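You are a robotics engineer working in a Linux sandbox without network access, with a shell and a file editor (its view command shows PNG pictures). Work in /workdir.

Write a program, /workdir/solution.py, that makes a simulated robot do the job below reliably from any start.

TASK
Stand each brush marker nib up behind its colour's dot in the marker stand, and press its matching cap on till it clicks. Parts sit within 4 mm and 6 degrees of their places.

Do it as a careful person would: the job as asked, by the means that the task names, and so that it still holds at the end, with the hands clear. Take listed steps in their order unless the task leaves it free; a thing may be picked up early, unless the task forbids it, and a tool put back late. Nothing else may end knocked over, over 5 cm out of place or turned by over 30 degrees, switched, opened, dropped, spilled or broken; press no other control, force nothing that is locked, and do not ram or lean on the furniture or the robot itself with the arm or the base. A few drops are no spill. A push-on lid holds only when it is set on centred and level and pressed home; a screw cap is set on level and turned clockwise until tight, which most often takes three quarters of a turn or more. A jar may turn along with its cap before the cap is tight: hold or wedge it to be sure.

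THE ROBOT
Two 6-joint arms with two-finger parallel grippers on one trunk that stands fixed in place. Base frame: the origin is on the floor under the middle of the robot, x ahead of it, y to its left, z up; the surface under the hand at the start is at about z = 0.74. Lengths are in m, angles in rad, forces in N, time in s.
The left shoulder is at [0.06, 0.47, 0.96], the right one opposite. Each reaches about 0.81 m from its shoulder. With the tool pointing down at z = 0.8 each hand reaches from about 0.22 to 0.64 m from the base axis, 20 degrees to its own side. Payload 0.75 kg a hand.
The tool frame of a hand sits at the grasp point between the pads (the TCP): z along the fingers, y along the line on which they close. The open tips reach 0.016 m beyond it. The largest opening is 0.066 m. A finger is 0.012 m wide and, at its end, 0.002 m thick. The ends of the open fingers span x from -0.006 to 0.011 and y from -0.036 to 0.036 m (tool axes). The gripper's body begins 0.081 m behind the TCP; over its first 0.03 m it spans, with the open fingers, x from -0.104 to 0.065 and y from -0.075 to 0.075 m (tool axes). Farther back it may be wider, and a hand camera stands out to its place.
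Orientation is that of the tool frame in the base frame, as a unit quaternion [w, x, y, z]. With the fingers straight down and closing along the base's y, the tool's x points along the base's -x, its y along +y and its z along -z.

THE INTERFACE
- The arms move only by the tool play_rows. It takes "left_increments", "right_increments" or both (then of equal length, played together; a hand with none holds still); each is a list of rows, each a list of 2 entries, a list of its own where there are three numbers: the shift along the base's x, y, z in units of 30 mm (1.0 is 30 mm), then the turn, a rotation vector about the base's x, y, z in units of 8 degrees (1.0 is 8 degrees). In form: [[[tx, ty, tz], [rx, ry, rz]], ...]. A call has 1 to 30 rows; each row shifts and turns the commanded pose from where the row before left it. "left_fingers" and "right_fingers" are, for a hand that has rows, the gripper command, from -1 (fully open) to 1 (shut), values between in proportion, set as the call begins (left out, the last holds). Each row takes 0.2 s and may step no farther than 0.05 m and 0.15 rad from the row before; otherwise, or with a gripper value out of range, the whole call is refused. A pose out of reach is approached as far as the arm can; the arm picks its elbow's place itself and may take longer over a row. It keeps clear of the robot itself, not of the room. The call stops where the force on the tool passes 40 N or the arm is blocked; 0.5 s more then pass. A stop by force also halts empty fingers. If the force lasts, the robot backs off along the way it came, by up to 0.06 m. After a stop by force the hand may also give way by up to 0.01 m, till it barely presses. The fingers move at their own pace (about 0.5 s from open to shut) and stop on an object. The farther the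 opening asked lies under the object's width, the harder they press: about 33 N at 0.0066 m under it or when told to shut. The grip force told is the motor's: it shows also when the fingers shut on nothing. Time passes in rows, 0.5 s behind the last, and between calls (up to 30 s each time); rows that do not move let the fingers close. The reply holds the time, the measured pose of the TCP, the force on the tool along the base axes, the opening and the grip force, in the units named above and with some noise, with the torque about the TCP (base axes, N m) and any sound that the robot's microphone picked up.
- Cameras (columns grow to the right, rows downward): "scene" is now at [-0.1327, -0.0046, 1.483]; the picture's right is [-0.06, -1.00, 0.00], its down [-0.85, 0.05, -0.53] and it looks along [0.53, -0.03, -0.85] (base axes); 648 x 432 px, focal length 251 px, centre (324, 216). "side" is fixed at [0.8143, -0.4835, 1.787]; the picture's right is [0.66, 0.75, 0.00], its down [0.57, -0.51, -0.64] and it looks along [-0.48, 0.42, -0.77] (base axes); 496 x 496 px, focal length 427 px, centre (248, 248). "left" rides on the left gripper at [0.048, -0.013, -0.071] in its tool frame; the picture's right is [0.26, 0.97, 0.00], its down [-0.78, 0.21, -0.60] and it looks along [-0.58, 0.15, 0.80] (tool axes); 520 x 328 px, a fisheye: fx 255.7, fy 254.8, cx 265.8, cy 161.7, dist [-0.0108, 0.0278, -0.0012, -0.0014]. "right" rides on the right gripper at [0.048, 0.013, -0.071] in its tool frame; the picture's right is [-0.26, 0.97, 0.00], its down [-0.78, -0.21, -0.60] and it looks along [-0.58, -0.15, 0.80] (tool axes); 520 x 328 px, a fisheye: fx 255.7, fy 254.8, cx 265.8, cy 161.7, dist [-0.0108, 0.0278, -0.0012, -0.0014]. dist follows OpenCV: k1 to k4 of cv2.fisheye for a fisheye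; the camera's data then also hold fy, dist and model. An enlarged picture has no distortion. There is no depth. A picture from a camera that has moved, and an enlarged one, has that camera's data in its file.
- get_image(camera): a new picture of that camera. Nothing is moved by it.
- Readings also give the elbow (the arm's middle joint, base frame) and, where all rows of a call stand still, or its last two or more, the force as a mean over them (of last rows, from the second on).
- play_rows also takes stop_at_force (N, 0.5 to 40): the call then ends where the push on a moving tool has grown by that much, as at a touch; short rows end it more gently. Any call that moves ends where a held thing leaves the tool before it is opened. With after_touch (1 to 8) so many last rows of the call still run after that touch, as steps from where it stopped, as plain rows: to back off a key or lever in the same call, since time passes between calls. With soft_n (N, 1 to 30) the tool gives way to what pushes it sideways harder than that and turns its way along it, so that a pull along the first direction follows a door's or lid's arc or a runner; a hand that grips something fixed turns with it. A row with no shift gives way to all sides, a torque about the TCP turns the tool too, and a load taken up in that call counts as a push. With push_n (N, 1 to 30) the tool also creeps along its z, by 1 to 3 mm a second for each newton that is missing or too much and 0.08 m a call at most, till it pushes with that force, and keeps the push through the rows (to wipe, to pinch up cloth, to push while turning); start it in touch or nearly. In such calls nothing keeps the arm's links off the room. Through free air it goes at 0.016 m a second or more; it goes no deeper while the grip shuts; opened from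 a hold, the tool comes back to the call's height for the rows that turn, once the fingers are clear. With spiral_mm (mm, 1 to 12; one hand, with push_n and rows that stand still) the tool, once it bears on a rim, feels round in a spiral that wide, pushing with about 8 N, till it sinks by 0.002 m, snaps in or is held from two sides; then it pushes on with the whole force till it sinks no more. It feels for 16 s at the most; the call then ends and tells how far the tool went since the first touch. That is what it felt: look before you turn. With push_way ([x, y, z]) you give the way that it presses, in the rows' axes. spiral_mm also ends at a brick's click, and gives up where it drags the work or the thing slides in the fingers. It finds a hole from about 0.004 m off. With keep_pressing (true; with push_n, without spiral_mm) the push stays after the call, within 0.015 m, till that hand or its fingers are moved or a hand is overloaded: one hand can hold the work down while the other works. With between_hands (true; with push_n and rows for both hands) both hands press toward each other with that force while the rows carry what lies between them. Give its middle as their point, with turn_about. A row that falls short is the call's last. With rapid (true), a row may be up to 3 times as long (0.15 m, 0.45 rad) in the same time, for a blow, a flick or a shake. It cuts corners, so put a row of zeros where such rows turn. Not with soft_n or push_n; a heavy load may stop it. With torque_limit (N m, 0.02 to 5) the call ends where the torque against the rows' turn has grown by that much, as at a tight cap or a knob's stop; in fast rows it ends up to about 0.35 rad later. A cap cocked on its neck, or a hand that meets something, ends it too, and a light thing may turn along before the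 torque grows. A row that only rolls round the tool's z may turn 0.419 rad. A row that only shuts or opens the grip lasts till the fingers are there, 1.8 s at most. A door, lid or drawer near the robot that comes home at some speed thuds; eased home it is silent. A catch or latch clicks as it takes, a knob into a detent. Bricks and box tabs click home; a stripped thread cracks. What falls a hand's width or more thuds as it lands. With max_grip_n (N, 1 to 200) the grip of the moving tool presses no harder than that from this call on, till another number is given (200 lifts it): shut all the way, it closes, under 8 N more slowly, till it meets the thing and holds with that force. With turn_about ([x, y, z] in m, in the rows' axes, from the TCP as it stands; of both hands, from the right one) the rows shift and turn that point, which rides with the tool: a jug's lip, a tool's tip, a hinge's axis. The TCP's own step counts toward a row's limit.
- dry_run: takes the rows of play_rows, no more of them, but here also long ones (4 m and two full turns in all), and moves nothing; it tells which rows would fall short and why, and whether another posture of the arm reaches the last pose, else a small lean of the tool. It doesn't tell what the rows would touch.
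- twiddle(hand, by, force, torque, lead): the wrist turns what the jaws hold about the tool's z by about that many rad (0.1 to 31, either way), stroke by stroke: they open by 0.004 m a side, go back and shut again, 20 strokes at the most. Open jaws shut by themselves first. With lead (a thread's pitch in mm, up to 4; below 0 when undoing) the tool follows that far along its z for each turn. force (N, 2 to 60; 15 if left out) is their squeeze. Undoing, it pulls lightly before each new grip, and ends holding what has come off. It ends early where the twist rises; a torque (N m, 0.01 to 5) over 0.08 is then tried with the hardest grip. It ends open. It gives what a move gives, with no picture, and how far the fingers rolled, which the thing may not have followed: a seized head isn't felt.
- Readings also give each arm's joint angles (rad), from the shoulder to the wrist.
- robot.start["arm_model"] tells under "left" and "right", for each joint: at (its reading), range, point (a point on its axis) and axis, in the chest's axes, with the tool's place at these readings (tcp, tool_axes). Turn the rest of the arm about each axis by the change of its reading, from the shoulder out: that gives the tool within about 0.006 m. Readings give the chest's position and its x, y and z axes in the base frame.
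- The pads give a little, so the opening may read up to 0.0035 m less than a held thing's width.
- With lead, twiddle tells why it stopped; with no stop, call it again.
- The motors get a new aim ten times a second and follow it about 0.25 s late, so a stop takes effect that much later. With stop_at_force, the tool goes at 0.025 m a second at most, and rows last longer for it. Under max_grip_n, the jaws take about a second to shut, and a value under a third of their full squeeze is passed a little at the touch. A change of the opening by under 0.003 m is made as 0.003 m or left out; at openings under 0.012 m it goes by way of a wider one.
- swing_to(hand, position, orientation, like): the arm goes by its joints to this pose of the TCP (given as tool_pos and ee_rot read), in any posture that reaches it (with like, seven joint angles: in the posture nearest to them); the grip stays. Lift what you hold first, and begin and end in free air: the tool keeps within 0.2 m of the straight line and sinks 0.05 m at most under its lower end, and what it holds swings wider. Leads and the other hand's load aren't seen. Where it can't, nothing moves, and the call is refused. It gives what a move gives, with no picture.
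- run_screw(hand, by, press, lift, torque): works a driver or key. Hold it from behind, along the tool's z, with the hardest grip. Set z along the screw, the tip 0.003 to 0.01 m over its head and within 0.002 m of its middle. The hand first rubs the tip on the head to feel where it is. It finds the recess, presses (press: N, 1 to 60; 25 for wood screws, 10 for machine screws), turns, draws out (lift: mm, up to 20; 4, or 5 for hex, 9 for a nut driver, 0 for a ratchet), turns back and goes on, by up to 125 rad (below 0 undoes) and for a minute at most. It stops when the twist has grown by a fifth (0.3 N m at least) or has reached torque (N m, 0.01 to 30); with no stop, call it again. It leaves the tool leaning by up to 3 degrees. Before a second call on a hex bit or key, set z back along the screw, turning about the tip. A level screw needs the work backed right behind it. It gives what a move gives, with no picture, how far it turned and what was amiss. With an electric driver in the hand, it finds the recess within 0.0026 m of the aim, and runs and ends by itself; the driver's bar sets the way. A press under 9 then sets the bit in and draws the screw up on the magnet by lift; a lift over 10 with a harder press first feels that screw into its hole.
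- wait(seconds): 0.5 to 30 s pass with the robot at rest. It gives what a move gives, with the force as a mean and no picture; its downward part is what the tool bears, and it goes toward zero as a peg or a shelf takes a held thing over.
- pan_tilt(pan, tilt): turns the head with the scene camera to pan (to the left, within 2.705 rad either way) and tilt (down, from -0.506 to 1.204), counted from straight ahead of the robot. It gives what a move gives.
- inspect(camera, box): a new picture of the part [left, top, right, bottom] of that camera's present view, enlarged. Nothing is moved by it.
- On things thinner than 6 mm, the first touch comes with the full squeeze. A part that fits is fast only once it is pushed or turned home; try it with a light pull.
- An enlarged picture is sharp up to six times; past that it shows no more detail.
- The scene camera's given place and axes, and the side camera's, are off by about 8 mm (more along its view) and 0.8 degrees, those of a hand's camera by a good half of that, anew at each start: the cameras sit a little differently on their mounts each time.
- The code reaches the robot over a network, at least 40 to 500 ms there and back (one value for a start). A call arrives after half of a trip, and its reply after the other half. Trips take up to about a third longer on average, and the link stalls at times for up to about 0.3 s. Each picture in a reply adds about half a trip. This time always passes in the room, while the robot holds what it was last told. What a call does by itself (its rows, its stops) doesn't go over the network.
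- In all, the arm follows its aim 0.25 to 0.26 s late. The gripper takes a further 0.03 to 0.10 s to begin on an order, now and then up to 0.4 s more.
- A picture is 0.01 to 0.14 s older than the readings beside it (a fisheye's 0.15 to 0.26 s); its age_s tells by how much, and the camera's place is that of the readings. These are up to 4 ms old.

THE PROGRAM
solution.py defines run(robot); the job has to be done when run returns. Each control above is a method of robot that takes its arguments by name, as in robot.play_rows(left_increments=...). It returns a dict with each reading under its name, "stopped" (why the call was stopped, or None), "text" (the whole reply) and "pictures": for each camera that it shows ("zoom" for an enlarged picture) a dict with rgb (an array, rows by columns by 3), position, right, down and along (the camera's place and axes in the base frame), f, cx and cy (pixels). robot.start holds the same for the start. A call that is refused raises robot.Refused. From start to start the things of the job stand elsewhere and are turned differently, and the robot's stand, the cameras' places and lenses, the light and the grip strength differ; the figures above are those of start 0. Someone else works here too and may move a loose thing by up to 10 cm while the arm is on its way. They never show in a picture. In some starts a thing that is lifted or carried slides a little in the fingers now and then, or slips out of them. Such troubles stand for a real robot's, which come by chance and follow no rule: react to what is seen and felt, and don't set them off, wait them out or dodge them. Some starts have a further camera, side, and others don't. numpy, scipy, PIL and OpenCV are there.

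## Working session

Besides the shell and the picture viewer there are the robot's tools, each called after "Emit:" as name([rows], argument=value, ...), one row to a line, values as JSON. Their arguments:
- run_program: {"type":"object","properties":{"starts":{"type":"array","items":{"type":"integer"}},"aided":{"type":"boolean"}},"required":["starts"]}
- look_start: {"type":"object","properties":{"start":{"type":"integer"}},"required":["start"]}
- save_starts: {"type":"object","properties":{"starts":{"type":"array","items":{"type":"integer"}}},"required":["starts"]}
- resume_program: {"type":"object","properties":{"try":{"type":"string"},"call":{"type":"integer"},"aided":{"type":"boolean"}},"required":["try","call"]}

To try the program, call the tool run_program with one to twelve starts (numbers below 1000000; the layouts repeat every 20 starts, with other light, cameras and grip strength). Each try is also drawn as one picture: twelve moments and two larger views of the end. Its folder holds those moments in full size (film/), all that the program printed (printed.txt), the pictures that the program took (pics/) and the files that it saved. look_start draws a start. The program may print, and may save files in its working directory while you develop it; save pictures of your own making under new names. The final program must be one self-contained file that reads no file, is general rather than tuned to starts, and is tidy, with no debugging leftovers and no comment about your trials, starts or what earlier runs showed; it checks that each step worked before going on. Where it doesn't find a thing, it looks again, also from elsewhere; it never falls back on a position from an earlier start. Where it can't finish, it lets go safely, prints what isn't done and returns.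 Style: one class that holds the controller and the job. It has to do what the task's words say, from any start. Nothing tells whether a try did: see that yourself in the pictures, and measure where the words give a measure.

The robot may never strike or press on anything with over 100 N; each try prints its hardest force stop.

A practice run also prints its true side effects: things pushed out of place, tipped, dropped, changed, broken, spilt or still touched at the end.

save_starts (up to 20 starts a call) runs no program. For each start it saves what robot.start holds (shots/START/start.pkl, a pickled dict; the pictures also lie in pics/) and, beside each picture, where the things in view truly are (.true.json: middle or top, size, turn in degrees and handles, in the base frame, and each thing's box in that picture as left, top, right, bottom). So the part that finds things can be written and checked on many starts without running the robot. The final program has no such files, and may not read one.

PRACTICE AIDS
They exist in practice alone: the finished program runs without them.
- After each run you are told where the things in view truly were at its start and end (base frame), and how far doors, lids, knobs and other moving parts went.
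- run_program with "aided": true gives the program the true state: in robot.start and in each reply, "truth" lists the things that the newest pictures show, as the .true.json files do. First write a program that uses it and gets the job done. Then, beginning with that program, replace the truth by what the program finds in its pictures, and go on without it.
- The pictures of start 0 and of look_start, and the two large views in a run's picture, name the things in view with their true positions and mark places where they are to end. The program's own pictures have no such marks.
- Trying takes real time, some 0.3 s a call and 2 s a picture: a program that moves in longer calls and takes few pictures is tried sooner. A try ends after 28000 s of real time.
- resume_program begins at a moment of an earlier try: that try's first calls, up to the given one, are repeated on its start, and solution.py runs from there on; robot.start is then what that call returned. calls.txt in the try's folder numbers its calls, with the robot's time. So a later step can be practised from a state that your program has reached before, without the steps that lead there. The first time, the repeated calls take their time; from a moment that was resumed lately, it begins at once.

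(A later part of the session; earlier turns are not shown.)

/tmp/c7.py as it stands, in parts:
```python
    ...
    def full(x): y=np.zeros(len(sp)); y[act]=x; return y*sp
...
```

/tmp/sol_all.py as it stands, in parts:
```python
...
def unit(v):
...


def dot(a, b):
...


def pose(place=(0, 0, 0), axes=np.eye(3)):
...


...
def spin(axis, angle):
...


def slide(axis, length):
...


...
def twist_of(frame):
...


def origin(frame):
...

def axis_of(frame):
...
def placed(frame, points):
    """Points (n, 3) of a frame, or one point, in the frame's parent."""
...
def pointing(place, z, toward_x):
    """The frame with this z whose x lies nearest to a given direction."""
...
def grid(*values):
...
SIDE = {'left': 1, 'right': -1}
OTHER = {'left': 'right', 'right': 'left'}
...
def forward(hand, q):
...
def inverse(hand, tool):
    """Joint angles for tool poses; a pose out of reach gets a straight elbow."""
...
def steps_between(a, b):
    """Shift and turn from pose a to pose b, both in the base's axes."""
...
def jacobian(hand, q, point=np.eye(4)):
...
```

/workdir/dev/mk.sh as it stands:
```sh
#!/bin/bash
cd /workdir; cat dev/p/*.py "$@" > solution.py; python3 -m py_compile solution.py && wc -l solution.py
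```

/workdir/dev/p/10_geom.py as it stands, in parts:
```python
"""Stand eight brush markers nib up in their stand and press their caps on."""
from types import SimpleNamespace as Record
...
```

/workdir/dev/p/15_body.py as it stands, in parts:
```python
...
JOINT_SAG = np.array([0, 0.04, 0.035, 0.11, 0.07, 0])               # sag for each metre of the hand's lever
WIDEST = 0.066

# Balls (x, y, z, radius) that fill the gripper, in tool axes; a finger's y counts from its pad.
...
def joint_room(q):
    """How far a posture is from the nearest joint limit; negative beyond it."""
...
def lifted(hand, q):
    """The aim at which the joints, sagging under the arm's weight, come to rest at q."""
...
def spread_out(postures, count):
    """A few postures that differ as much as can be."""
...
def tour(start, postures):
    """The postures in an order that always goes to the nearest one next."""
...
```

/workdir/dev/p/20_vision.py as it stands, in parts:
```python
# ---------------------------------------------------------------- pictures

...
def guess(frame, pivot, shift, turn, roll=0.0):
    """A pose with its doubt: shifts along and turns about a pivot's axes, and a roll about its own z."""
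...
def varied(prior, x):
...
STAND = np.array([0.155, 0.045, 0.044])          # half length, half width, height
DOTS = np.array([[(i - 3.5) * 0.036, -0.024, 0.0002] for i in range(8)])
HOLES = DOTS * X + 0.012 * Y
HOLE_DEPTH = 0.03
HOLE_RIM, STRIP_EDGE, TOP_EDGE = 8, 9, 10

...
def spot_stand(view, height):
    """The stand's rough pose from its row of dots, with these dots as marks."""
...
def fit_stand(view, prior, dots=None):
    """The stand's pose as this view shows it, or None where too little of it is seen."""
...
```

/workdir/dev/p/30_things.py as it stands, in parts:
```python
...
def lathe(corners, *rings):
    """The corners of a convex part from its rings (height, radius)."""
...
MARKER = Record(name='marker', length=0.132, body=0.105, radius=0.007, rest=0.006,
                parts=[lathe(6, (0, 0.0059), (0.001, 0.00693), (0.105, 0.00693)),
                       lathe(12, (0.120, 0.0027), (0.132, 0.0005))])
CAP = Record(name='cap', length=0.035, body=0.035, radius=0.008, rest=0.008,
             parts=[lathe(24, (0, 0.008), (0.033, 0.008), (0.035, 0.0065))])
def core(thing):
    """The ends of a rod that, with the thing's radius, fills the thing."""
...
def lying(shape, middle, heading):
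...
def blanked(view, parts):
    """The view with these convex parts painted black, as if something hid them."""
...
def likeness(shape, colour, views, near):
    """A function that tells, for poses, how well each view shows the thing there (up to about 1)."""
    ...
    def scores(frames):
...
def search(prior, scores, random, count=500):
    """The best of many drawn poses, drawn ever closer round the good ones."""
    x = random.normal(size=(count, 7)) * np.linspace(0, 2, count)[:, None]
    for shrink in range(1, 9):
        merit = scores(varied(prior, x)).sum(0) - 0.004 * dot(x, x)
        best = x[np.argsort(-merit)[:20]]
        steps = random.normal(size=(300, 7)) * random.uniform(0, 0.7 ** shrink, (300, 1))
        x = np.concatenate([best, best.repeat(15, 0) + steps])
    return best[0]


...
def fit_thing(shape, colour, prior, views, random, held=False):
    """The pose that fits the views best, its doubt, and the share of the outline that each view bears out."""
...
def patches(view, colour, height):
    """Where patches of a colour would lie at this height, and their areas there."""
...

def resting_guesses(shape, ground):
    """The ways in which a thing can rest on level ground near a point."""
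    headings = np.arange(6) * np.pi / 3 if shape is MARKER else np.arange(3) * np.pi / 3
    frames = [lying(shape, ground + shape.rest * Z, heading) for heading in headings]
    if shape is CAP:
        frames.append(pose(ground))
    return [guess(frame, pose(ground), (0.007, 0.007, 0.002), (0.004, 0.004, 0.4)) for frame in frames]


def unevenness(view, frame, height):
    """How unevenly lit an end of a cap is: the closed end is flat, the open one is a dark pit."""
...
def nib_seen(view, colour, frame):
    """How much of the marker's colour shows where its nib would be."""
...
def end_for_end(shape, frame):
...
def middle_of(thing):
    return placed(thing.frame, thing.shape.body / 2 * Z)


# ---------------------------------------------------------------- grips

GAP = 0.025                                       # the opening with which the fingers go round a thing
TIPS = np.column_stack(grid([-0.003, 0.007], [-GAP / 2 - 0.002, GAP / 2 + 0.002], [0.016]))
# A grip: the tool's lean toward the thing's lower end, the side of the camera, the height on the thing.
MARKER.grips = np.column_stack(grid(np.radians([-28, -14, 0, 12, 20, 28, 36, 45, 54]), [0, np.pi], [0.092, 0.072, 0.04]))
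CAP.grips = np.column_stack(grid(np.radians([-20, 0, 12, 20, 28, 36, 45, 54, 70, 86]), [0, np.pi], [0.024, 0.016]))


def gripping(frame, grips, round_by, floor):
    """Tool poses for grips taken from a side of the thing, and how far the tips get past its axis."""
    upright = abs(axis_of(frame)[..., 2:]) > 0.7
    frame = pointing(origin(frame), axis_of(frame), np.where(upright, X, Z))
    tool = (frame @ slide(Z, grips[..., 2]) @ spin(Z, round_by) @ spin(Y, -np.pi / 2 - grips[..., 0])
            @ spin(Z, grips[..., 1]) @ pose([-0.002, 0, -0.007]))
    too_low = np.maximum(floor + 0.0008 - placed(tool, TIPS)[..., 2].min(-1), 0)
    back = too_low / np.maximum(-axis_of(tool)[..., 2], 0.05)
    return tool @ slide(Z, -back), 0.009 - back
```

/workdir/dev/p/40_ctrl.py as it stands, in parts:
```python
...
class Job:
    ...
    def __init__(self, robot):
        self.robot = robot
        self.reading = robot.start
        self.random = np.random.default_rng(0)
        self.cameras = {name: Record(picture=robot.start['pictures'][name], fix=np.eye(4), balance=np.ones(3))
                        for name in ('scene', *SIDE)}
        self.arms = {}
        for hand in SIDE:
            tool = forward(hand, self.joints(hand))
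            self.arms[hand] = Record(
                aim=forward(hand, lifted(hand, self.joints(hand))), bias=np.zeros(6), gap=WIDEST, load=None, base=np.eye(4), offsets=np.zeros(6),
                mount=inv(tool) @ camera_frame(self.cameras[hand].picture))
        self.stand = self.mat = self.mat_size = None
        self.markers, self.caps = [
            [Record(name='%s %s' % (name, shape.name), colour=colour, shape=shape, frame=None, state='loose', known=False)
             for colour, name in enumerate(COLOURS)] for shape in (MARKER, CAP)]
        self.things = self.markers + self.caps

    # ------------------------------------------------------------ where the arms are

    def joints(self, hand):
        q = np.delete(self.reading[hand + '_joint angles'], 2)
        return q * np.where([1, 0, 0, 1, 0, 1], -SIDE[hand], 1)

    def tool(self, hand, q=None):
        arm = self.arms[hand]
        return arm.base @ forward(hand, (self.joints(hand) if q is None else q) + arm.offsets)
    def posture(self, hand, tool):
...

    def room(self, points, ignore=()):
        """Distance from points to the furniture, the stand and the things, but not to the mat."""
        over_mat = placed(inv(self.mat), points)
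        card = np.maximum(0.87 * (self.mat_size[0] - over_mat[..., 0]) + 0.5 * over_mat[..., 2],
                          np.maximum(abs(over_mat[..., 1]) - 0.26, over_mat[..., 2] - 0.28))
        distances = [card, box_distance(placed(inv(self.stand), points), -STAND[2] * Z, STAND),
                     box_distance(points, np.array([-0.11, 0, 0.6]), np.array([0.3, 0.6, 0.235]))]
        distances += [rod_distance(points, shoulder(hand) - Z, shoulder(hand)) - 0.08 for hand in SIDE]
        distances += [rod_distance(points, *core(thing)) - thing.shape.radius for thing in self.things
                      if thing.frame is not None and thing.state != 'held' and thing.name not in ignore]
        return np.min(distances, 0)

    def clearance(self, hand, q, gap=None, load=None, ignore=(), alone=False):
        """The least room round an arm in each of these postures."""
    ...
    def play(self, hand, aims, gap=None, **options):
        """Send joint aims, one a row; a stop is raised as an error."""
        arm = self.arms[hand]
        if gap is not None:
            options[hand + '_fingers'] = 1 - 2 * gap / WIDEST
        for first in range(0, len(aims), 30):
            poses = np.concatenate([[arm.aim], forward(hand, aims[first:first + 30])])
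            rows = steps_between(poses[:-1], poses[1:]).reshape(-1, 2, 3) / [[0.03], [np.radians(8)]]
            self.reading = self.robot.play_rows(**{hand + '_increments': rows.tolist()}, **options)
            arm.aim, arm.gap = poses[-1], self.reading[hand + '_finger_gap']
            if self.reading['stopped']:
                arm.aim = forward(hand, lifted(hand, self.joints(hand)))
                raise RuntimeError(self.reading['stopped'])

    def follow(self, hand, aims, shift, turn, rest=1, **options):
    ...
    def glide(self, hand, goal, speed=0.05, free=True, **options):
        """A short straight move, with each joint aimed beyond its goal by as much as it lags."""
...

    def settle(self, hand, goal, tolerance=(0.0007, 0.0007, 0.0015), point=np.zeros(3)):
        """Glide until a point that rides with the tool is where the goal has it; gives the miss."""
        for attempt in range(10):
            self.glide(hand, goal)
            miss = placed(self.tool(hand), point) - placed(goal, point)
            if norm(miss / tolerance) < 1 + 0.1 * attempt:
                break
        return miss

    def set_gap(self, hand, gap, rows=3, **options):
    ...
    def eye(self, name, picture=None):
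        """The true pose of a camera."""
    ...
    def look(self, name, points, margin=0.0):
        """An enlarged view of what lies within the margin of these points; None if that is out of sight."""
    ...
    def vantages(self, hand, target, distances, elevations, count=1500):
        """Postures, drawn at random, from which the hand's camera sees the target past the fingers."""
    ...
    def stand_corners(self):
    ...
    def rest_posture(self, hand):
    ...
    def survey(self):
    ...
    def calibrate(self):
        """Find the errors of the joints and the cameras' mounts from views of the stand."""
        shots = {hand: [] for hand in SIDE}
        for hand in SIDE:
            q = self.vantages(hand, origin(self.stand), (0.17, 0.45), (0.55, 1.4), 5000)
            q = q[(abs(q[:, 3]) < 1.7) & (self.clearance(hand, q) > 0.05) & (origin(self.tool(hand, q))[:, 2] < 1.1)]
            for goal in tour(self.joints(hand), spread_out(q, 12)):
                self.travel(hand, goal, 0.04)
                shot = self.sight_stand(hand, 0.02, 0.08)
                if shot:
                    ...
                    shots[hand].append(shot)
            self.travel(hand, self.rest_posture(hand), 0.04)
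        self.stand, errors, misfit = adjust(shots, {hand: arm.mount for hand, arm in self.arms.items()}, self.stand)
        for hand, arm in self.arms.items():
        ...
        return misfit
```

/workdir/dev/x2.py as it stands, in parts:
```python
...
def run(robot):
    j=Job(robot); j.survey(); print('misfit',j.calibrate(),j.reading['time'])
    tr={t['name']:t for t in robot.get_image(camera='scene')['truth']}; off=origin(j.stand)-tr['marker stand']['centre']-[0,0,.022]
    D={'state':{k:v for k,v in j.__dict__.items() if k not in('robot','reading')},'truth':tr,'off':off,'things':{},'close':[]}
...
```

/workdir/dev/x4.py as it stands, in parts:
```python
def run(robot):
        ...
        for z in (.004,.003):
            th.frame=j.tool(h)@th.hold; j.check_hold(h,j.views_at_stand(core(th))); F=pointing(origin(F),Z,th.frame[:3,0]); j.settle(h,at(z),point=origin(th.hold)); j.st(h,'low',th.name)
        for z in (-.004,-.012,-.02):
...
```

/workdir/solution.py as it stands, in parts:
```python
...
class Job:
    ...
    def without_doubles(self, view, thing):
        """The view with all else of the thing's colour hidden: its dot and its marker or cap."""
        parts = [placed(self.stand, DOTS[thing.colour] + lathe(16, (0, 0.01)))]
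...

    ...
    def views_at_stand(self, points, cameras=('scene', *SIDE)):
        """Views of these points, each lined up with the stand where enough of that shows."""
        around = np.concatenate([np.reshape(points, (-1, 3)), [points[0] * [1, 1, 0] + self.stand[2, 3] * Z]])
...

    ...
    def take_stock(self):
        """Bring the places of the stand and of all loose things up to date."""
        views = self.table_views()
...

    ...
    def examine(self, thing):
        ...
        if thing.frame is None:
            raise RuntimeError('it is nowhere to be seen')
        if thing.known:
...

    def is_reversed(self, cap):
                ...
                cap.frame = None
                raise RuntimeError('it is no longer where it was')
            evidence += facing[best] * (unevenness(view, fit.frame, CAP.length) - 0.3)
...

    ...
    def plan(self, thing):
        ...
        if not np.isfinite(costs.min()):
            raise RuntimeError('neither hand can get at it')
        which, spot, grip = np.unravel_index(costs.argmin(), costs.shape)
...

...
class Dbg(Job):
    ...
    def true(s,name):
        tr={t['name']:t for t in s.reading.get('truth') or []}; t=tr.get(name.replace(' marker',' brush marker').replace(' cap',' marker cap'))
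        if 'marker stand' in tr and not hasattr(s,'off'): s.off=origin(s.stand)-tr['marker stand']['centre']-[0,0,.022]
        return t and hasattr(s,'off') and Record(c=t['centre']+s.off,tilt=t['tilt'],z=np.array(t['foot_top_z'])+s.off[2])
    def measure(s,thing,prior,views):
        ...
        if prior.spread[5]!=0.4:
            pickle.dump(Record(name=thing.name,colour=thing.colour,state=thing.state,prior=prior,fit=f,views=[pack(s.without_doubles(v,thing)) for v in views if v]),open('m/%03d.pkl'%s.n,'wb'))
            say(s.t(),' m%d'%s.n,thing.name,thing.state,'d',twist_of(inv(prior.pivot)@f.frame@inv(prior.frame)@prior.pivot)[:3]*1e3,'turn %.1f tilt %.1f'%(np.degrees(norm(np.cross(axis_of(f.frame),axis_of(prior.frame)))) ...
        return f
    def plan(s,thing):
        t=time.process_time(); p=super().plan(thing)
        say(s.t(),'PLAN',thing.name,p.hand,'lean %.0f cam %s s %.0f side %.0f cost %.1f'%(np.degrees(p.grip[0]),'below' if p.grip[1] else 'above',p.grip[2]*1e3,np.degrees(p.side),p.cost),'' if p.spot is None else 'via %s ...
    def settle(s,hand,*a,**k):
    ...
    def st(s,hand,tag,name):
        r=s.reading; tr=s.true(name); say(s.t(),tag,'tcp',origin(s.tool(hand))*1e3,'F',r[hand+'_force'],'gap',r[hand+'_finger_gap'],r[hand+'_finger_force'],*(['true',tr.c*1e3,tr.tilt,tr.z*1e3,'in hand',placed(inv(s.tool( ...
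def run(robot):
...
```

View /workdir/runs/010_start0/film.png

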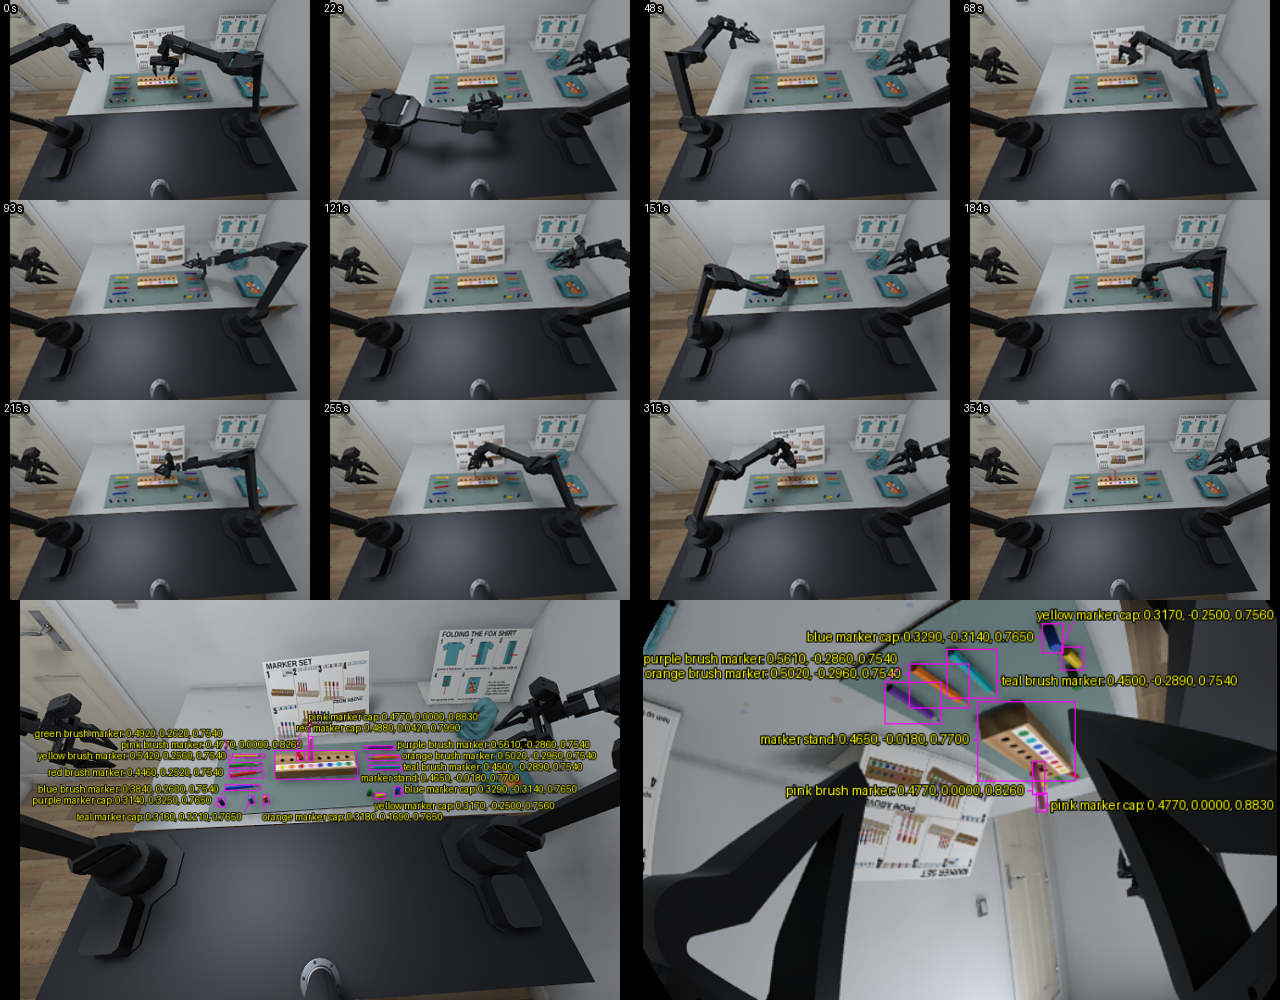

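```bash
cd /workdir && python3 - <<'E'
import re
def sub(f,a,b):
    s=open(f).read(); assert s.count(a)==1,(f,a,s.count(a)); open(f,'w').write(s.replace(a,b))
sub('dev/p/20_vision.py','HOLE_DEPTH = 0.03\n','HOLE_DEPTH = 0.032\n')
sub('dev/p/15_body.py','WIDEST = 0.066\n','JOINT_STIFFNESS = np.array([300, 250, 240, 42, 85, 30])             # N m / rad\nWIDEST = 0.066\n')
sub('dev/p/30_things.py','''def resting_guesses(shape, ground):
    """The ways in which a thing can rest on level ground near a point."""''','''def resting_guesses(shape, ground, askew=False):
    """The ways in which a thing can rest near a point: on level ground there, or propped up anyhow."""''')
sub('dev/p/30_things.py','''    return [guess(frame, pose(ground), (0.007, 0.007, 0.002), (0.004, 0.004, 0.4)) for frame in frames]
''','''    rise, tilt = (0.007, 0.3) if askew else (1e-5, 1e-4)
    return [guess(frame, pose(ground), (0.007, 0.007, rise), (tilt, tilt, 0.4)) for frame in frames]


def across_sight(view, thing):
    """The guess that a thing lies a little to one side of where this view expects it."""
    middle = middle_of(thing)
    return guess(thing.frame, pointing(middle, middle - origin(view.frame), X), (0.003, 0.003, 1e-5), (1e-4, 1e-4, 0.06))
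''')
sub('dev/p/30_things.py','''    return placed(thing.frame, thing.shape.body / 2 * Z)
''','''    return placed(thing.frame, thing.shape.body / 2 * Z)


def apart(shape, a, b):
    """How far the ends of a thing in two poses are from each other."""
    ends = np.outer([0, shape.body], Z)
    return norm(placed(a, ends) - placed(b, ends), axis=1).max()


def merit(fit):
    return (fit.likeness + fit.shares).mean()
''')
sub('dev/p/30_things.py','''        merit = scores(varied(prior, x)).sum(0) - 0.004 * dot(x, x)
        best = x[np.argsort(-merit)[:20]]''','''        best = x[np.argsort(0.004 * dot(x, x) - scores(varied(prior, x)).sum(0))[:20]]''')
sub('dev/p/30_things.py','np.radians([-20, 0, 12, 20, 28, 36, 45, 54, 70, 86])','np.radians([-45, -20, 0, 12, 20, 28, 36, 45, 54, 70, 86])')
sub('dev/p/30_things.py','floor + 0.0008 - placed','floor + 0.0003 - placed')
sub('dev/p/40_ctrl.py',", state='loose', known=False)",", state='loose')")
sub('dev/p/40_ctrl.py',"        self.stand = self.mat = self.mat_size = None\n","        self.stand = self.mat = self.mat_size = None\n        self.clicked = False\n")
sub('dev/p/40_ctrl.py',"""            if self.reading['stopped']:
""","""            self.clicked |= any(sound in str(self.reading.get('heard')) for sound in ('snap', 'click'))
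            if self.reading['stopped']:
""")
sub('dev/p/40_ctrl.py',"point=np.zeros(3)):","point=np.zeros(3), attempts=10):")
sub('dev/p/40_ctrl.py',"for attempt in range(10):","for attempt in range(attempts):")
sub('dev/p/40_ctrl.py','''    def room(self, points, ignore=()):''','''    def level(self, point):
        """The height of what lies under a point: the stand's top or the mat."""
        local = placed(inv(self.stand), point)
        return self.floor + STAND[2] * ((abs(local[..., :2]) < STAND[:2]).all(-1) & (local[..., 2] > 0))

    def room(self, points, ignore=()):''')
sub('dev/p/40_ctrl.py','''            for goal in tour(self.joints(hand), spread_out(q, 12)):''','''            for goal in [*tour(self.joints(hand), spread_out(q, 12)), self.rest_posture(hand)]:''')
sub('dev/p/40_ctrl.py','''            self.travel(hand, self.rest_posture(hand), 0.04)
''','')
E
cat > dev/p/50_find.py <<'E'

    # ------------------------------------------------------------ finding things

    def without_doubles(self, view, thing):
        """The view with all else of the thing's colour hidden: its dot and its marker or cap."""
        parts = [placed(self.stand, DOTS[thing.colour] + lathe(16, (0, 0.01)))]
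        partner = (self.caps if thing.shape is MARKER else self.markers)[thing.colour]
        if partner.frame is not None:
            shown = partner.shape.parts[:1] if thing.state in ('perched', 'home') else partner.shape.parts
            parts += [placed(partner.frame, part) for part in shown]
        return blanked(view, parts)

    def measure(self, thing, priors, views):
        """The best fit of the thing to the views, starting from each of the guesses."""
        views = [self.without_doubles(view, thing) for view in views if view]
        if not views:
            raise RuntimeError('it is out of sight')
        return max((fit_thing(thing.shape, thing.colour, prior, views, self.random, thing.state == 'held')
                    for prior in priors), key=merit)

    def locate_stand(self):
        """Follow the stand, with all that is in it, if it has been moved; gives how far it went."""
        for name in ('scene', *SIDE):
            for margin in (0.02, 0.15):
                view = self.look(name, self.stand_corners(), margin)
                dots = view and spot_stand(view, self.stand[2, 3])
                fit = dots and fit_stand(view, guess(dots.frame, dots.frame, (0.01, 0.01, 1e-5), (1e-5, 1e-5, 0.1)), dots)
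                if fit:
                    before = self.stand_corners()
                    for thing in self.things:
                        if thing.state in ('perched', 'home'):
                            thing.frame = fit.frame @ inv(self.stand) @ thing.frame
                    self.stand = fit.frame
                    return norm(self.stand_corners() - before, axis=1).max()
        raise RuntimeError('the stand is not to be seen')

    def views_at_stand(self, points):
        """Views of these points, each lined up with the stand where enough of that shows."""
        around = np.concatenate([points, [points[0] * [1, 1, 0] + self.stand[2, 3] * Z]])
        views = [view for view in (self.look(name, around, 0.05) for name in self.cameras) if view]
        for view in views:
            fit = fit_stand(view, guess(self.stand, view.frame, 0.0015, 0.003))
            if fit:
                view.frame = self.stand @ inv(fit.frame) @ view.frame
        return views

    def table_views(self):
        length, width = self.mat_size + 0.1
        return [self.look('scene', placed(self.mat, np.column_stack(grid([-length, length], [-0.08 * side, width * side], [0]))))
                for side in (1, -1)]

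    def spot(self, thing, views):
        """The resting pose of the thing that best fits any patch of its colour, or None."""
        fits = []
        for view in filter(None, views):
            view = self.without_doubles(view, thing)
            places, areas = patches(view, thing.colour, self.floor + 0.01)
            raised = patches(view, thing.colour, self.stand[2, 3] + 0.01)[0]
            places = np.where(self.level(raised)[:, None] > self.floor, raised, places)
            likely = (areas > 6e-5) & (areas < 4e-3) & (self.room(places, [t.name for t in self.things]) > -0.02)
            likely &= (abs(placed(inv(self.mat), places)[:, :2]) < self.mat_size + 0.12).all(1)
            for place in places[likely][np.argsort(-areas[likely])][:3]:
                fits += [fit_thing(thing.shape, thing.colour, prior, [view], self.random)
                         for prior in resting_guesses(thing.shape, place - 0.01 * Z)]
        best = max([fit for fit in fits if fit.likeness[0] > 0.4], key=merit, default=None)
        return best and best.frame

    def take_stock(self):
        """Bring the places of the stand and of all loose things up to date."""
        self.locate_stand()
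        views = self.table_views()
        for thing in self.things:
            if thing.state == 'loose' and (thing.frame is None or likeness(
                    thing.shape, thing.colour, views, middle_of(thing))(thing.frame[None]).max() < 0.6):
                thing.frame = self.spot(thing, views)

    def hunt(self, thing):
        """Look round the stand and over the mat with the hands' cameras for a thing that the head can't see."""
        targets = np.concatenate([
            placed(self.stand, np.column_stack(grid([-0.12, 0.12], [0.07, -0.07], [-STAND[2]]))),
            placed(self.mat, np.column_stack(grid([-0.15, 0.12], [-0.35, -0.12, 0.12, 0.35], [0])))])
        for target in targets:
            hand = 'left' if target[1] > 0 else 'right'
            q = self.vantages(hand, target, (0.22, 0.35), (0.7, 1.5))
            q = q[self.clearance(hand, q) > 0.04]
            if len(q):
                self.travel(hand, q[np.argmin(self.tool(hand, q)[:, 2, 2])])
                thing.frame = self.spot(thing, [self.look(hand, target, 0.2)])
                self.park(hand)
            if thing.frame is not None:
                return
        raise RuntimeError('it is nowhere to be seen')

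    def close_views(self, thing):
        """Views of a thing from the nearer hand, each from a new side; of a cap, they show an end."""
        hand = 'left' if middle_of(thing)[1] > 0 else 'right'
        used = [unit(origin(self.eye('scene')) - middle_of(thing))]
        for _ in range(4):
            middle = middle_of(thing)
            q = self.vantages(hand, middle, (0.14, 0.28), (0.55, 1.3), 4000)
            q = q[self.clearance(hand, q) > 0.03]
            if not len(q):
                return
            sights = placed(self.tool(hand, q), origin(self.arms[hand].mount)) - middle
            distance, sights = norm(sights, axis=1), unit(sights)
            facing = sights @ axis_of(thing.frame) * (thing.shape is CAP)
            ends = middle + np.outer(np.sign(facing), axis_of(thing.frame)) * CAP.length / 2
            hidden = self.room(ends + np.multiply.outer(np.arange(1, 12) * 0.008, sights), [thing.name]).min(0) < 0.007
            best = np.argmin(0.06 * norm(q - self.joints(hand), axis=1) + distance - 2 * abs(facing).clip(0, 0.75)
                             + 2 * hidden + 0.5 * (sights @ np.transpose(used)).max(1).clip(0.5))
            self.travel(hand, q[best])
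            used.append(sights[best])
            yield self.look(hand, [middle, middle + 0.06 * used[0]], 0.015 + 0.6 * thing.shape.length)

    def right_way_round(self, thing, view):
        """How strongly a view bears out that the thing's upper end is the one taken for it; 1 is enough."""
        fit = self.measure(thing, [across_sight(view, thing)], [view])
        if thing.shape is MARKER:
            view = self.without_doubles(view, thing)
            return 10 * (nib_seen(view, thing.colour, fit.frame) - nib_seen(view, thing.colour, end_for_end(MARKER, fit.frame)))
        sight = origin(view.frame) - middle_of(thing)
        facing = unit(sight) @ axis_of(thing.frame)
        if fit.shares[0] < 0.4 or abs(facing) < 0.45 or norm(sight) > 0.4:
            return 0
        return 12 * facing * (0.3 - unevenness(view, fit.frame, CAP.length * (facing > 0)))

    def examine(self, thing):
        """Find out just how a loose thing rests, and which end is which."""
        shape, sight = thing.shape, unit(origin(self.eye('scene')) - middle_of(thing))
        grounds = [middle_of(thing) - 0.01 * Z + sight * (self.floor + 0.01 + height - middle_of(thing)[2]) / sight[2]
                   for height in (0, 0.022, 0.044)]
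        views = [self.look('scene', grounds[0], 0.09)]
        fit = flat = self.measure(thing, resting_guesses(shape, grounds[0]), views)
        if merit(flat) > 1:
            thing.frame = flat.frame
        behind = np.linspace(*core(thing), 8) + np.multiply.outer(np.arange(8) * 0.01, sight)[:, None]
        plain = merit(flat) > 1.2 and self.room(behind, [thing.name]).min() > 0.012
        evidence = self.right_way_round(thing, views[0]) * plain
        for view in self.close_views(thing) if abs(evidence) < 1 else ():
            views.append(view)
            fit = self.measure(thing, [prior for ground in grounds[:1 if plain else 3]
                                       for prior in resting_guesses(shape, ground, True)], views)
            level = min(apart(shape, flat.frame, frame) for frame in (fit.frame, end_for_end(shape, fit.frame))) < 0.005
            thing.frame = flat.frame if level else fit.frame
            evidence = sum(self.right_way_round(thing, view) for view in views)
            if abs(evidence) >= 1 and (fit.shares > 0.4).sum() > 1:
                break
        if (fit.shares > 0.3).sum() < min(len(views), 2):
            thing.frame = None
            raise RuntimeError('it is no longer where it was')
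        if evidence < 0:
            thing.frame = end_for_end(shape, thing.frame)

    def check_seat(self, thing, state):
        """Give the thing this state if it is seen upright at its seat; else it counts as loose."""
        seat = self.seat(thing)
        thing.frame, thing.state = seat, state
        play = 0.0007 if thing.shape is MARKER else 0.002
        fit = self.measure(thing, [guess(seat, seat @ slide(Z, 0.015), (play, play, 0.003), (0.03, 0.03, 1e-4), 0.4)],
                           self.views_at_stand(core(thing)))
        if (fit.shares > 0.25).sum() > 1 and norm(origin(fit.frame) - origin(seat)) < 0.004 and fit.frame[2, 2] > np.cos(0.1):
            thing.frame = fit.frame
        else:
            thing.frame, thing.state = None, 'loose'
        return thing.state == state

    def check_hold(self, hand, views):
        """Measure how the load sits in the fingers; gives how far that is from what was believed."""
        load, tool = self.arms[hand].load, self.tool(hand)
        load.frame = tool @ load.hold
        pivot = pointing(placed(tool, 0.01 * Z), axis_of(load.frame), tool[:3, 1])
        fit = self.measure(load, [guess(load.frame, pivot, (0.0015, 0.003, slip), (turn, 0.02, 1e-4), 0.4)
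                                  for slip, turn in ((0.002, 0.04), (0.008, 0.2))], views)
        if (fit.shares > 0.15).sum() < 2 and fit.shares.max() < 0.3:
            raise RuntimeError('it is not to be seen in the fingers')
        change = apart(load.shape, load.frame, fit.frame)
        load.frame, load.hold = fit.frame, inv(tool) @ fit.frame
        return change
E
cat > dev/p/60_plan.py <<'E'

    # ------------------------------------------------------------ planning

    def seat(self, thing):
        """Where the thing belongs."""
        if thing.shape is MARKER:
            return self.stand @ pose(HOLES[thing.colour] - HOLE_DEPTH * Z)
        return pose(placed(self.markers[thing.colour].frame, MARKER.body * Z))

    def strain(self, hand, tools, ignore, gap=GAP):
        """How awkward it is to work at these tool poses, coming and going from behind or from above."""
        q = self.posture(hand, np.array([tools, tools @ slide(Z, -0.035), slide(Z, 0.035) @ tools]))
        slack = np.minimum(joint_room(q).min(0), 0.9 - abs(q - q[0]).max((0, -1)))
        room = np.full(slack.shape, -1.0)
        for part in np.array_split(np.flatnonzero(slack > 0), 1 + (slack > 0).sum() // 300):
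            room[part] = self.clearance(hand, q[:, part], gap, ignore=ignore, alone=True).min(0)
        return np.where(room > -0.006, 3 * np.exp(-room.clip(-0.01) / 0.005) + 2 * np.exp(-slack.clip(0) / 0.08), np.inf)

    def ways_to_grip(self, hand, thing, frames, ignore, level):
        """For each pose of the thing and each grip, the least cost and the tool's pose for it."""
        upright = abs(frames[:, 2, 2, None, None]) > 0.7
        sides = np.radians(np.where(upright, np.arange(0, 360, 10), np.r_[-24:25:8, [180] * 29]))
        tools, bite = gripping(frames[:, None, None], thing.shape.grips[:, None], sides, level)
        cost, usable = np.full(bite.shape, np.inf), (bite > 0.001) & (tools[..., 2, 2] < 0.1)
        cost[usable] = self.strain(hand, tools[usable], ignore) + 8 * np.exp(-bite[usable] / 0.0012)
        return cost.min(-1), np.take_along_axis(tools, cost.argmin(-1)[..., None, None, None], 2)[:, :, 0]

    def free_spots(self, thing):
        """Poses in which the thing could be put down on the mat, well clear of all else."""
        count = 1500
        places = placed(self.mat, self.random.uniform(-1, 1, (count, 3)) * np.r_[self.mat_size, 0])
        places[:, 2] = self.floor
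        frames = lying(thing.shape, places + thing.shape.rest * Z, self.random.uniform(-np.pi, np.pi, count))
        if thing.shape is CAP:
            frames[::2] = pose(places[::2])
        spine = placed(frames, np.outer(np.linspace(0, thing.shape.length, 8), Z))
        free = (abs(placed(inv(self.mat), spine)[..., :2]) < self.mat_size - 0.02).all((1, 2))
        sight = unit(origin(self.eye('scene')) - spine)
        for distance, need in ((0, 0.028), (0.03, 0.012), (0.06, 0.012), (0.1, 0.01), (0.14, 0.01)):
            free &= self.room(spine + distance * sight, [thing.name]).min(1) > need
        return frames[free][:110]

    def plan(self, thing):
        """The hand and the grip for a thing, and where to put it down if one grip can't bring it home."""
        grips, own = thing.shape.grips, [thing.name]
        take = {hand: self.ways_to_grip(hand, thing, thing.frame[None], own, self.level(middle_of(thing))) for hand in SIDE}
        liking = np.where(grips[:, 0] < 0, np.inf, 30 * (grips[0, 2] - grips[:, 2]))
        give = {hand: liking + self.ways_to_grip(hand, thing, self.seat(thing)[None],
                                                 own + [self.markers[thing.colour].name], self.floor)[0] for hand in SIDE}
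        costs, spots = np.array([take[hand][0] + give[hand] for hand in SIDE]), [None]
        if costs.min() > min(take[hand][0].min() for hand in SIDE) + 3:
            frames = self.free_spots(thing)
            there = {hand: self.ways_to_grip(hand, thing, frames, own, self.floor)[0] for hand in SIDE}
            onward = np.min([there[hand] + give[hand] for hand in SIDE], (0, 2))
            staged = np.array([take[hand][0] + there[hand] + onward[:, None] + 1.5 for hand in SIDE])
            costs, spots = np.concatenate([costs, staged], 1), [None, *frames]
        if not np.isfinite(costs.min()):
            raise RuntimeError('neither hand can get at it')
        which, spot, grip = np.unravel_index(costs.argmin(), costs.shape)
        hand = list(SIDE)[which]
        return Record(hand=hand, grip=grips[grip], tool=take[hand][1][0, grip], spot=spots[spot], cost=costs.min())

    def best_turn(self, hand, frames):
        """Of these poses for the load, turned any way about its axis, the one that suits the arm best."""
        load = self.arms[hand].load
        frames = (frames[:, None] @ spin(Z, np.radians(np.arange(0, 360, 4)))).reshape(-1, 4, 4)
        too_low = np.maximum(self.floor + 0.001 - placed(frames @ inv(load.hold), TIPS)[..., 2].min(-1), 0)
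        frames = slide(Z, too_low) @ frames
        cost = self.strain(hand, frames @ inv(load.hold), [load.name, self.markers[load.colour].name]) + 300 * too_low
        if not np.isfinite(cost).any():
            raise RuntimeError('it sits badly in the fingers')
        return frames[cost.argmin()]
E
cat > dev/p/70_act.py <<'E'

    # ------------------------------------------------------------ handling things

    def park(self, hand):
        if abs(self.joints(hand) - self.rest_posture(hand)).max() > 0.08:
            self.travel(hand, self.rest_posture(hand), 0.03)
        if self.arms[hand].gap < WIDEST - 0.01:
            self.set_gap(hand, WIDEST)

    def grips_something(self, hand):
        return 0.008 < self.arms[hand].gap < 0.018

    def pick(self, hand, thing, tool):
        arm = self.arms[hand]
        self.park(OTHER[hand])
        self.travel(hand, self.posture(hand, tool @ slide(Z, -0.035)), gap=GAP)
        self.glide(hand, tool @ slide(Z, -0.025))
        view = self.look(hand, core(thing), 0.02)
        fit = view and self.measure(thing, [across_sight(view, thing)], [view])
        if not fit or fit.shares[0] < 0.2 or apart(thing.shape, thing.frame, fit.frame) > 0.009:
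            thing.frame = None
            raise RuntimeError('it is no longer where it was')
        shift = pose((origin(fit.frame @ inv(thing.frame) @ tool) - origin(tool)) * [1, 1, 0])
        tool, thing.frame = shift @ tool, shift @ thing.frame
        self.settle(hand, tool @ slide(Z, -0.016), (0.0012, 0.0012, 0.003), 0.012 * Z)
        self.settle(hand, tool, (0.0015, 0.0015, 0.001), 0.012 * Z, 5)
        self.set_gap(hand, 0, 6)
        if not self.grips_something(hand):
            raise RuntimeError('the fingers missed it')
        thing.state, thing.hold, arm.load = 'held', inv(self.tool(hand)) @ thing.frame, thing
        self.lift(hand)

    def lift(self, hand):
        self.arms[hand].bias = np.zeros(6)
        self.glide(hand, slide(Z, 0.035) @ self.tool(hand))
        if not self.grips_something(hand):
            raise RuntimeError('it slipped out')

    def let_go(self, hand):
        """Open the fingers, draw them back and take the arm out of the way."""
        arm = self.arms[hand]
        if arm.load:
            arm.load.frame = self.tool(hand) @ arm.load.hold if self.grips_something(hand) else None
            arm.load.state, arm.load = 'loose', None
        if arm.gap < GAP - 0.003:
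            self.set_gap(hand, GAP, 5)
        if self.clearance(hand, self.joints(hand)) < 0.025:
            self.glide(hand, self.tool(hand) @ slide(Z, -0.035))
        self.park(hand)

    def put_down(self, hand, spots):
        load = self.arms[hand].load
        tool = self.best_turn(hand, spots) @ inv(load.hold)
        self.travel(hand, self.posture(hand, slide(Z, 0.03) @ tool))
        self.settle(hand, slide(Z, 0.008) @ tool, 0.003, origin(load.hold), 3)
        self.settle(hand, tool, (0.003, 0.003, 0.001), 0.012 * Z, 3)
        self.let_go(hand)

    def line_up(self, hand, height):
        """Bring the load upright to this height over its seat; gives the tool's pose at the seat."""
        load, foot = self.arms[hand].load, None
        for _ in range(8):
            if self.locate_stand() > 0.008 or foot is None:
                foot = self.best_turn(hand, self.seat(load)[None])
                tool = foot @ inv(load.hold)
                self.travel(hand, self.posture(hand, slide(Z, height + 0.022) @ tool))
                self.glide(hand, slide(Z, height + 0.012) @ tool)
                continue
            load.frame = self.tool(hand) @ load.hold
            if self.check_hold(hand, self.views_at_stand(core(load))) > 0.012:
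                foot = None
                continue
            foot = pointing(origin(self.seat(load)), Z, load.frame[:3, 0])
            tool = foot @ inv(load.hold)
            miss = origin(load.frame) - origin(foot) - height * Z
            if norm(miss / [0.0012, 0.0012, 0.003]) < 1 and load.frame[2, 2] > np.cos(0.05):
                return tool
            self.settle(hand, slide(Z, height) @ tool, point=origin(load.hold))
        raise RuntimeError('it could not be lined up')

    def lower(self, hand, tool, heights):
        """Ease the load down through these heights over its seat; False if it is held up on the way."""
        foot = origin(self.arms[hand].load.hold)
        for height in heights:
            self.glide(hand, slide(Z, height) @ tool, 0.012, free=False)
            if (placed(self.tool(hand), foot) - placed(tool, foot))[2] > height + 0.013:
                return False
        return True

    def press(self, hand, point, height, most):
        """Push a point of the tool straight down, harder and harder, till a click comes or it sinks too far."""
        rest, self.clicked = inverse(hand, self.arms[hand].aim), False
        yielding = jacobian(hand, self.joints(hand), pose(point))[2] / JOINT_STIFFNESS
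        for force in range(3, most + 1, 3):
            self.follow(hand, [rest - force * yielding], 0.004, 0.05)
            if self.clicked or placed(self.tool(hand), point)[2] < height - 0.006:
                break
        self.follow(hand, [lifted(hand, self.joints(hand))], 0.008, 0.05)
        return self.clicked

    def stand_marker(self, hand):
        marker = self.arms[hand].load
        for _ in range(3):
            if self.lower(hand, self.line_up(hand, HOLE_DEPTH + 0.003), (0.028, 0.02, 0.012, 0.004)):
                self.let_go(hand)
                if not self.check_seat(marker, 'home'):
                    raise RuntimeError('it does not stand in its hole')
                return
            self.lift(hand)
        raise RuntimeError('it does not go into its hole')

    def put_cap_on(self, hand):
        cap = self.arms[hand].load
        for _ in range(3):
            if self.lower(hand, self.line_up(hand, MARKER.length - MARKER.body + 0.003), (0.02, 0.012, 0.006, 0.001)):
                clicked = self.press(hand, origin(cap.hold), self.seat(cap)[2, 3], 27)
                self.let_go(hand)
                if not self.check_seat(cap, 'home' if clicked else 'perched'):
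                    raise RuntimeError('it does not sit on its marker')
                return
            self.lift(hand)
        raise RuntimeError('it does not go over the nib')

    def push_cap_home(self, cap):
        """Press on a cap that sits on its marker with the tips of the shut fingers."""
        lean, roll, side = grid(np.radians(np.arange(25, 90, 10)), [0, np.pi], np.radians(np.arange(0, 360, 10)))
        tips = np.outer(0.002 - 0.004 * np.cos(roll), X) + 0.015 * Z
        top = placed(cap.frame, CAP.length * Z)
        tools = pose(top) @ spin(Z, side) @ spin(Y, -np.pi / 2 - lean) @ spin(Z, roll) @ pose(-tips)
        costs = np.array([self.strain(hand, tools, [cap.name, self.markers[cap.colour].name], 0) + np.cos(lean) for hand in SIDE])
        if not np.isfinite(costs.min()):
            raise RuntimeError('neither hand can get at it')
        which, best = np.unravel_index(costs.argmin(), costs.shape)
        hand, tool, tip = list(SIDE)[which], tools[best], tips[best]
        self.set_gap(hand, 0)
        self.travel(hand, self.posture(hand, slide(Z, 0.03) @ tool))
        self.settle(hand, slide(Z, 0.005) @ tool, point=tip)
        self.glide(hand, tool, 0.012, free=False)
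        clicked = self.press(hand, tip, top[2], 33)
        self.glide(hand, slide(Z, 0.03) @ tool)
        self.park(hand)
        if not self.check_seat(cap, 'home' if clicked else 'perched') or not clicked:
            raise RuntimeError('it did not click')

    # ------------------------------------------------------------ the job

    def advance(self, thing):
        """Bring a thing one step nearer to being home."""
        self.take_stock()
        if thing.state == 'perched':
            return self.push_cap_home(thing)
        if thing.frame is None:
            self.hunt(thing)
        self.examine(thing)
        plan = self.plan(thing)
        self.pick(plan.hand, thing, plan.tool)
        if plan.spot is not None:
            self.put_down(plan.hand, plan.spot[None])
        elif thing.shape is MARKER:
            self.stand_marker(plan.hand)
        else:
            self.put_cap_on(plan.hand)

    def recover(self):
        """After a setback, put down what is still held and take both arms out of the way."""
        for hand, arm in self.arms.items():
            load = arm.load
            if load:
                self.set_gap(hand, 0)
                if self.grips_something(hand):
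                    self.attempt(load.name, lambda: (self.lift(hand), self.put_down(hand, self.free_spots(load))))
            self.let_go(hand)
            if load:
                self.check_seat(load, 'home' if load.shape is MARKER else 'perched')

    def attempt(self, name, step):
        """Whether the step went through; a setback is printed."""
        try:
            step()
            return True
        except (RuntimeError, self.robot.Refused) as setback:
            print('%s: %s' % (name, setback))
            return False

    def work(self):
        self.survey()
        self.calibrate()
        for _ in range(3):
            for thing in self.markers[:4] + self.caps[:4] + self.markers[4:] + self.caps[4:]:
                for _ in range(6):
                    if thing.state == 'home' or thing.shape is CAP and self.markers[thing.colour].state != 'home':
                        break
                    if not self.attempt(thing.name, lambda: self.advance(thing)):
                        any(self.attempt('the arms', self.recover) for _ in range(3))
E
cat > dev/dbg.py <<'E'


import pickle,time,os,traceback
from PIL import Image
np.set_printoptions(precision=1,suppress=True,linewidth=220)
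LOG=open('log.txt','w')
def say(*a): __builtins__['print'](*a,file=LOG,flush=True) if isinstance(__builtins__,dict) else __builtins__.print(*a,file=LOG,flush=True)
def print(*a): say('PRINT',*a)
def pack(v): return v and Record(jpg=cv2.imencode('.jpg',np.uint8(v.rgb.round().clip(0,255)),[1,96,cv2.IMWRITE_JPEG_SAMPLING_FACTOR,cv2.IMWRITE_JPEG_SAMPLING_FACTOR_444])[1],frame=v.frame,focal=v.focal,centre=v.centre)
class Spy:
    def __init__(s,r): s.r=r; s.start=r.start; s.Refused=r.Refused; s.n=0; s.truth={}
    def __getattr__(s,k):
        def f(**a):
            s.n+=1; o=getattr(s.r,k)(**a); s.truth.update({t['name']:t for t in o.get('truth') or []}); return o
        return f
class Dbg(Job):
    n=0
    def __init__(s,r): super().__init__(Spy(r))
    def t(s): return '%.0f/%d'%(s.reading['time'],s.robot.n)
    def true(s,name):
        tr=s.robot.truth; t=tr.get(name.replace(' marker',' brush marker').replace(' cap',' marker cap'))
        if 'marker stand' in tr and not hasattr(s,'off'): s.off=origin(s.stand)-tr['marker stand']['centre']-[0,0,.022]
        return t and hasattr(s,'off') and Record(c=t['centre']+s.off,tilt=t['tilt'],z=np.array(t['foot_top_z'])+s.off[2])
    def calibrate(s):
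        m=super().calibrate(); s.true('x'); say(s.t(),'CAL',m,'stand',origin(s.stand)*1e3,'yaw %.0f'%np.degrees(np.arctan2(s.stand[1,0],s.stand[0,0]))); return m
    def measure(s,thing,priors,views):
        f=super().measure(thing,priors,views); prior=priors[0]; s.n+=1; tr=s.true(thing.name); os.makedirs('m',exist_ok=True)
        who=traceback.extract_stack(limit=2)[0].name
        pickle.dump(Record(name=thing.name,who=who,colour=thing.colour,state=thing.state,priors=priors,fit=f,true=tr,views=[pack(s.without_doubles(v,thing)) for v in views if v]),open('m/%03d.pkl'%s.n,'wb'))
        say(s.t(),' m%d'%s.n,who,thing.name,*(['d',twist_of(inv(prior.pivot)@f.frame@inv(prior.frame)@prior.pivot)[:3]*1e3 if who!='check_hold' else (origin(f.frame)-origin(prior.frame))*1e3,'turn %.1f'%np.degrees(norm(np.cross(axis_of(f.frame),axis_of(prior.frame))))] if len(priors)<3 else []),'tilt %.1f'%np.degrees(np.arccos(min(1,f.frame[2,2]))),'like',np.int32(f.likeness*100),'sh',np.int32(f.shares*100),*(['err',min([placed(g,thing.shape.length/2*Z)-tr.c for g in (f.frame,end_for_end(thing.shape,f.frame))],key=norm)*1e3,tr.tilt] if tr else []))
        return f
    def right_way_round(s,thing,view):
        e=super().right_way_round(thing,view); say('    evidence %.1f'%e); return e
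    def snap(s,tag):
        os.makedirs('s',exist_ok=True); pickle.dump({k:v for k,v in vars(s).items() if k not in('robot',)}|{'reading':{k:v for k,v in s.reading.items() if k!='pictures'},'cameras':{k:Record(**{**vars(c),'picture':{**c.picture,'rgb':np.zeros(c.picture['rgb'].shape[:2]+(0,))}}) for k,c in s.cameras.items()}},open('s/%04d_%s.pkl'%(s.robot.n,tag),'wb'))
    def advance(s,thing):
        say(s.t(),'ADV',thing.name,thing.state); super().advance(thing); say(s.t(),'  ->',thing.name,thing.state)
    def plan(s,thing):
        s.snap('plan'); t=time.process_time(); p=super().plan(thing)
        say(s.t(),'PLAN',thing.name,p.hand,'lean %.0f cam %s s %.0f cost %.1f'%(np.degrees(p.grip[0]),'below' if p.grip[1] else 'above',p.grip[2]*1e3,p.cost),'at',middle_of(thing)*100,'' if p.spot is None else 'via %s up %.0f'%(origin(p.spot)*100,p.spot[2,2]),'cpu %.1f'%(time.process_time()-t)); return p
    def locate_stand(s):
        d=super().locate_stand()
        if d>.0015: say(s.t(),' stand moved %.1f'%(d*1e3))
        return d
    def settle(s,hand,*a,**k):
        t=s.reading['time']; m=super().settle(hand,*a,**k); say(s.t(),' settle',m*1e3,'%.0fs'%(s.reading['time']-t)); return m
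    def travel(s,hand,goal,*a,**k):
        super().travel(hand,goal,*a,**k); d=steps_between(forward(hand,goal),forward(hand,s.joints(hand)))
        if norm(d[:3])>.014 or norm(d[3:])>.06: say(s.t(),' TRAVEL off',hand,d*1e3)
    def play(s,hand,aims,gap=None,**o):
        try: super().play(hand,aims,gap,**o)
        finally:
            r=s.reading; extra={k:v for k,v in r.items() if not k.startswith(('left','right','chest','head')) and k not in('time','text','truth','pictures') and v}
            if extra: say(s.t(),'  !',extra)
            if r['stopped']: say('TEXT',r['text'][:400].replace('\n','|'),'rows',len(aims))
            w=[f.name for f in traceback.extract_stack(limit=5)]; load=s.arms[hand].load
            for tag in ('lower','press','lift'):
                if tag in w: s.st(hand,'  '+tag+(' %s'%((placed(s.tool(hand),origin(load.hold))-origin(s.seat(load)))*1e3) if load and tag!='lift' else ' %s'%(origin(s.tool(hand))*1e3)),load and load.name or '')
    def st(s,hand,tag,name):
        r=s.reading; tr=s.true(name); say(s.t(),tag,'F',r[hand+'_force'],'gap',r[hand+'_finger_gap'],r[hand+'_finger_force'],*(['true',tr.c*1e3,tr.tilt,'in hand',placed(inv(s.tool(hand)),tr.c)*1e3] if tr else []))
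    def attempt(s,name,step):
        def f():
            try: step()
            except Exception as e: say(s.t(),'FAIL',name,e,[x.name for x in traceback.extract_tb(e.__traceback__)][2:]); s.snap('fail'); raise
        return super().attempt(name,f)
E
cat > dev/x5.py <<'E'
def run(robot):
    j=Dbg(robot); t=time.time()
    try: j.work()
    except Exception: say(traceback.format_exc())
    say(j.t(),'END',[(t.name,t.state) for t in j.things if t.state!='home'],'real %.0f cpu %.0f'%(time.time()-t,time.process_time()))
E
dev/mk.sh dev/dbg.py dev/x5.py; df -h /workdir | tail -1; du -sh runs; python3 - <<'E'
import sys; sys.path.insert(0,'/workdir/dev')
from lib import *
for roll in (0,np.pi):
    t=spin(Y,-np.pi/2-0.5)@spin(Z,roll); print(roll,t[:3,0],t[:3,2])
E
```

```text
1396 solution.py
/dev/vda        252G  2.4G   79G   3% /
925M	runs
0 [-0.4794  0.      0.8776] [-0.8776  0.     -0.4794]
3.141592653589793 [ 0.4794  0.     -0.8776] [-0.8776  0.     -0.4794]
```

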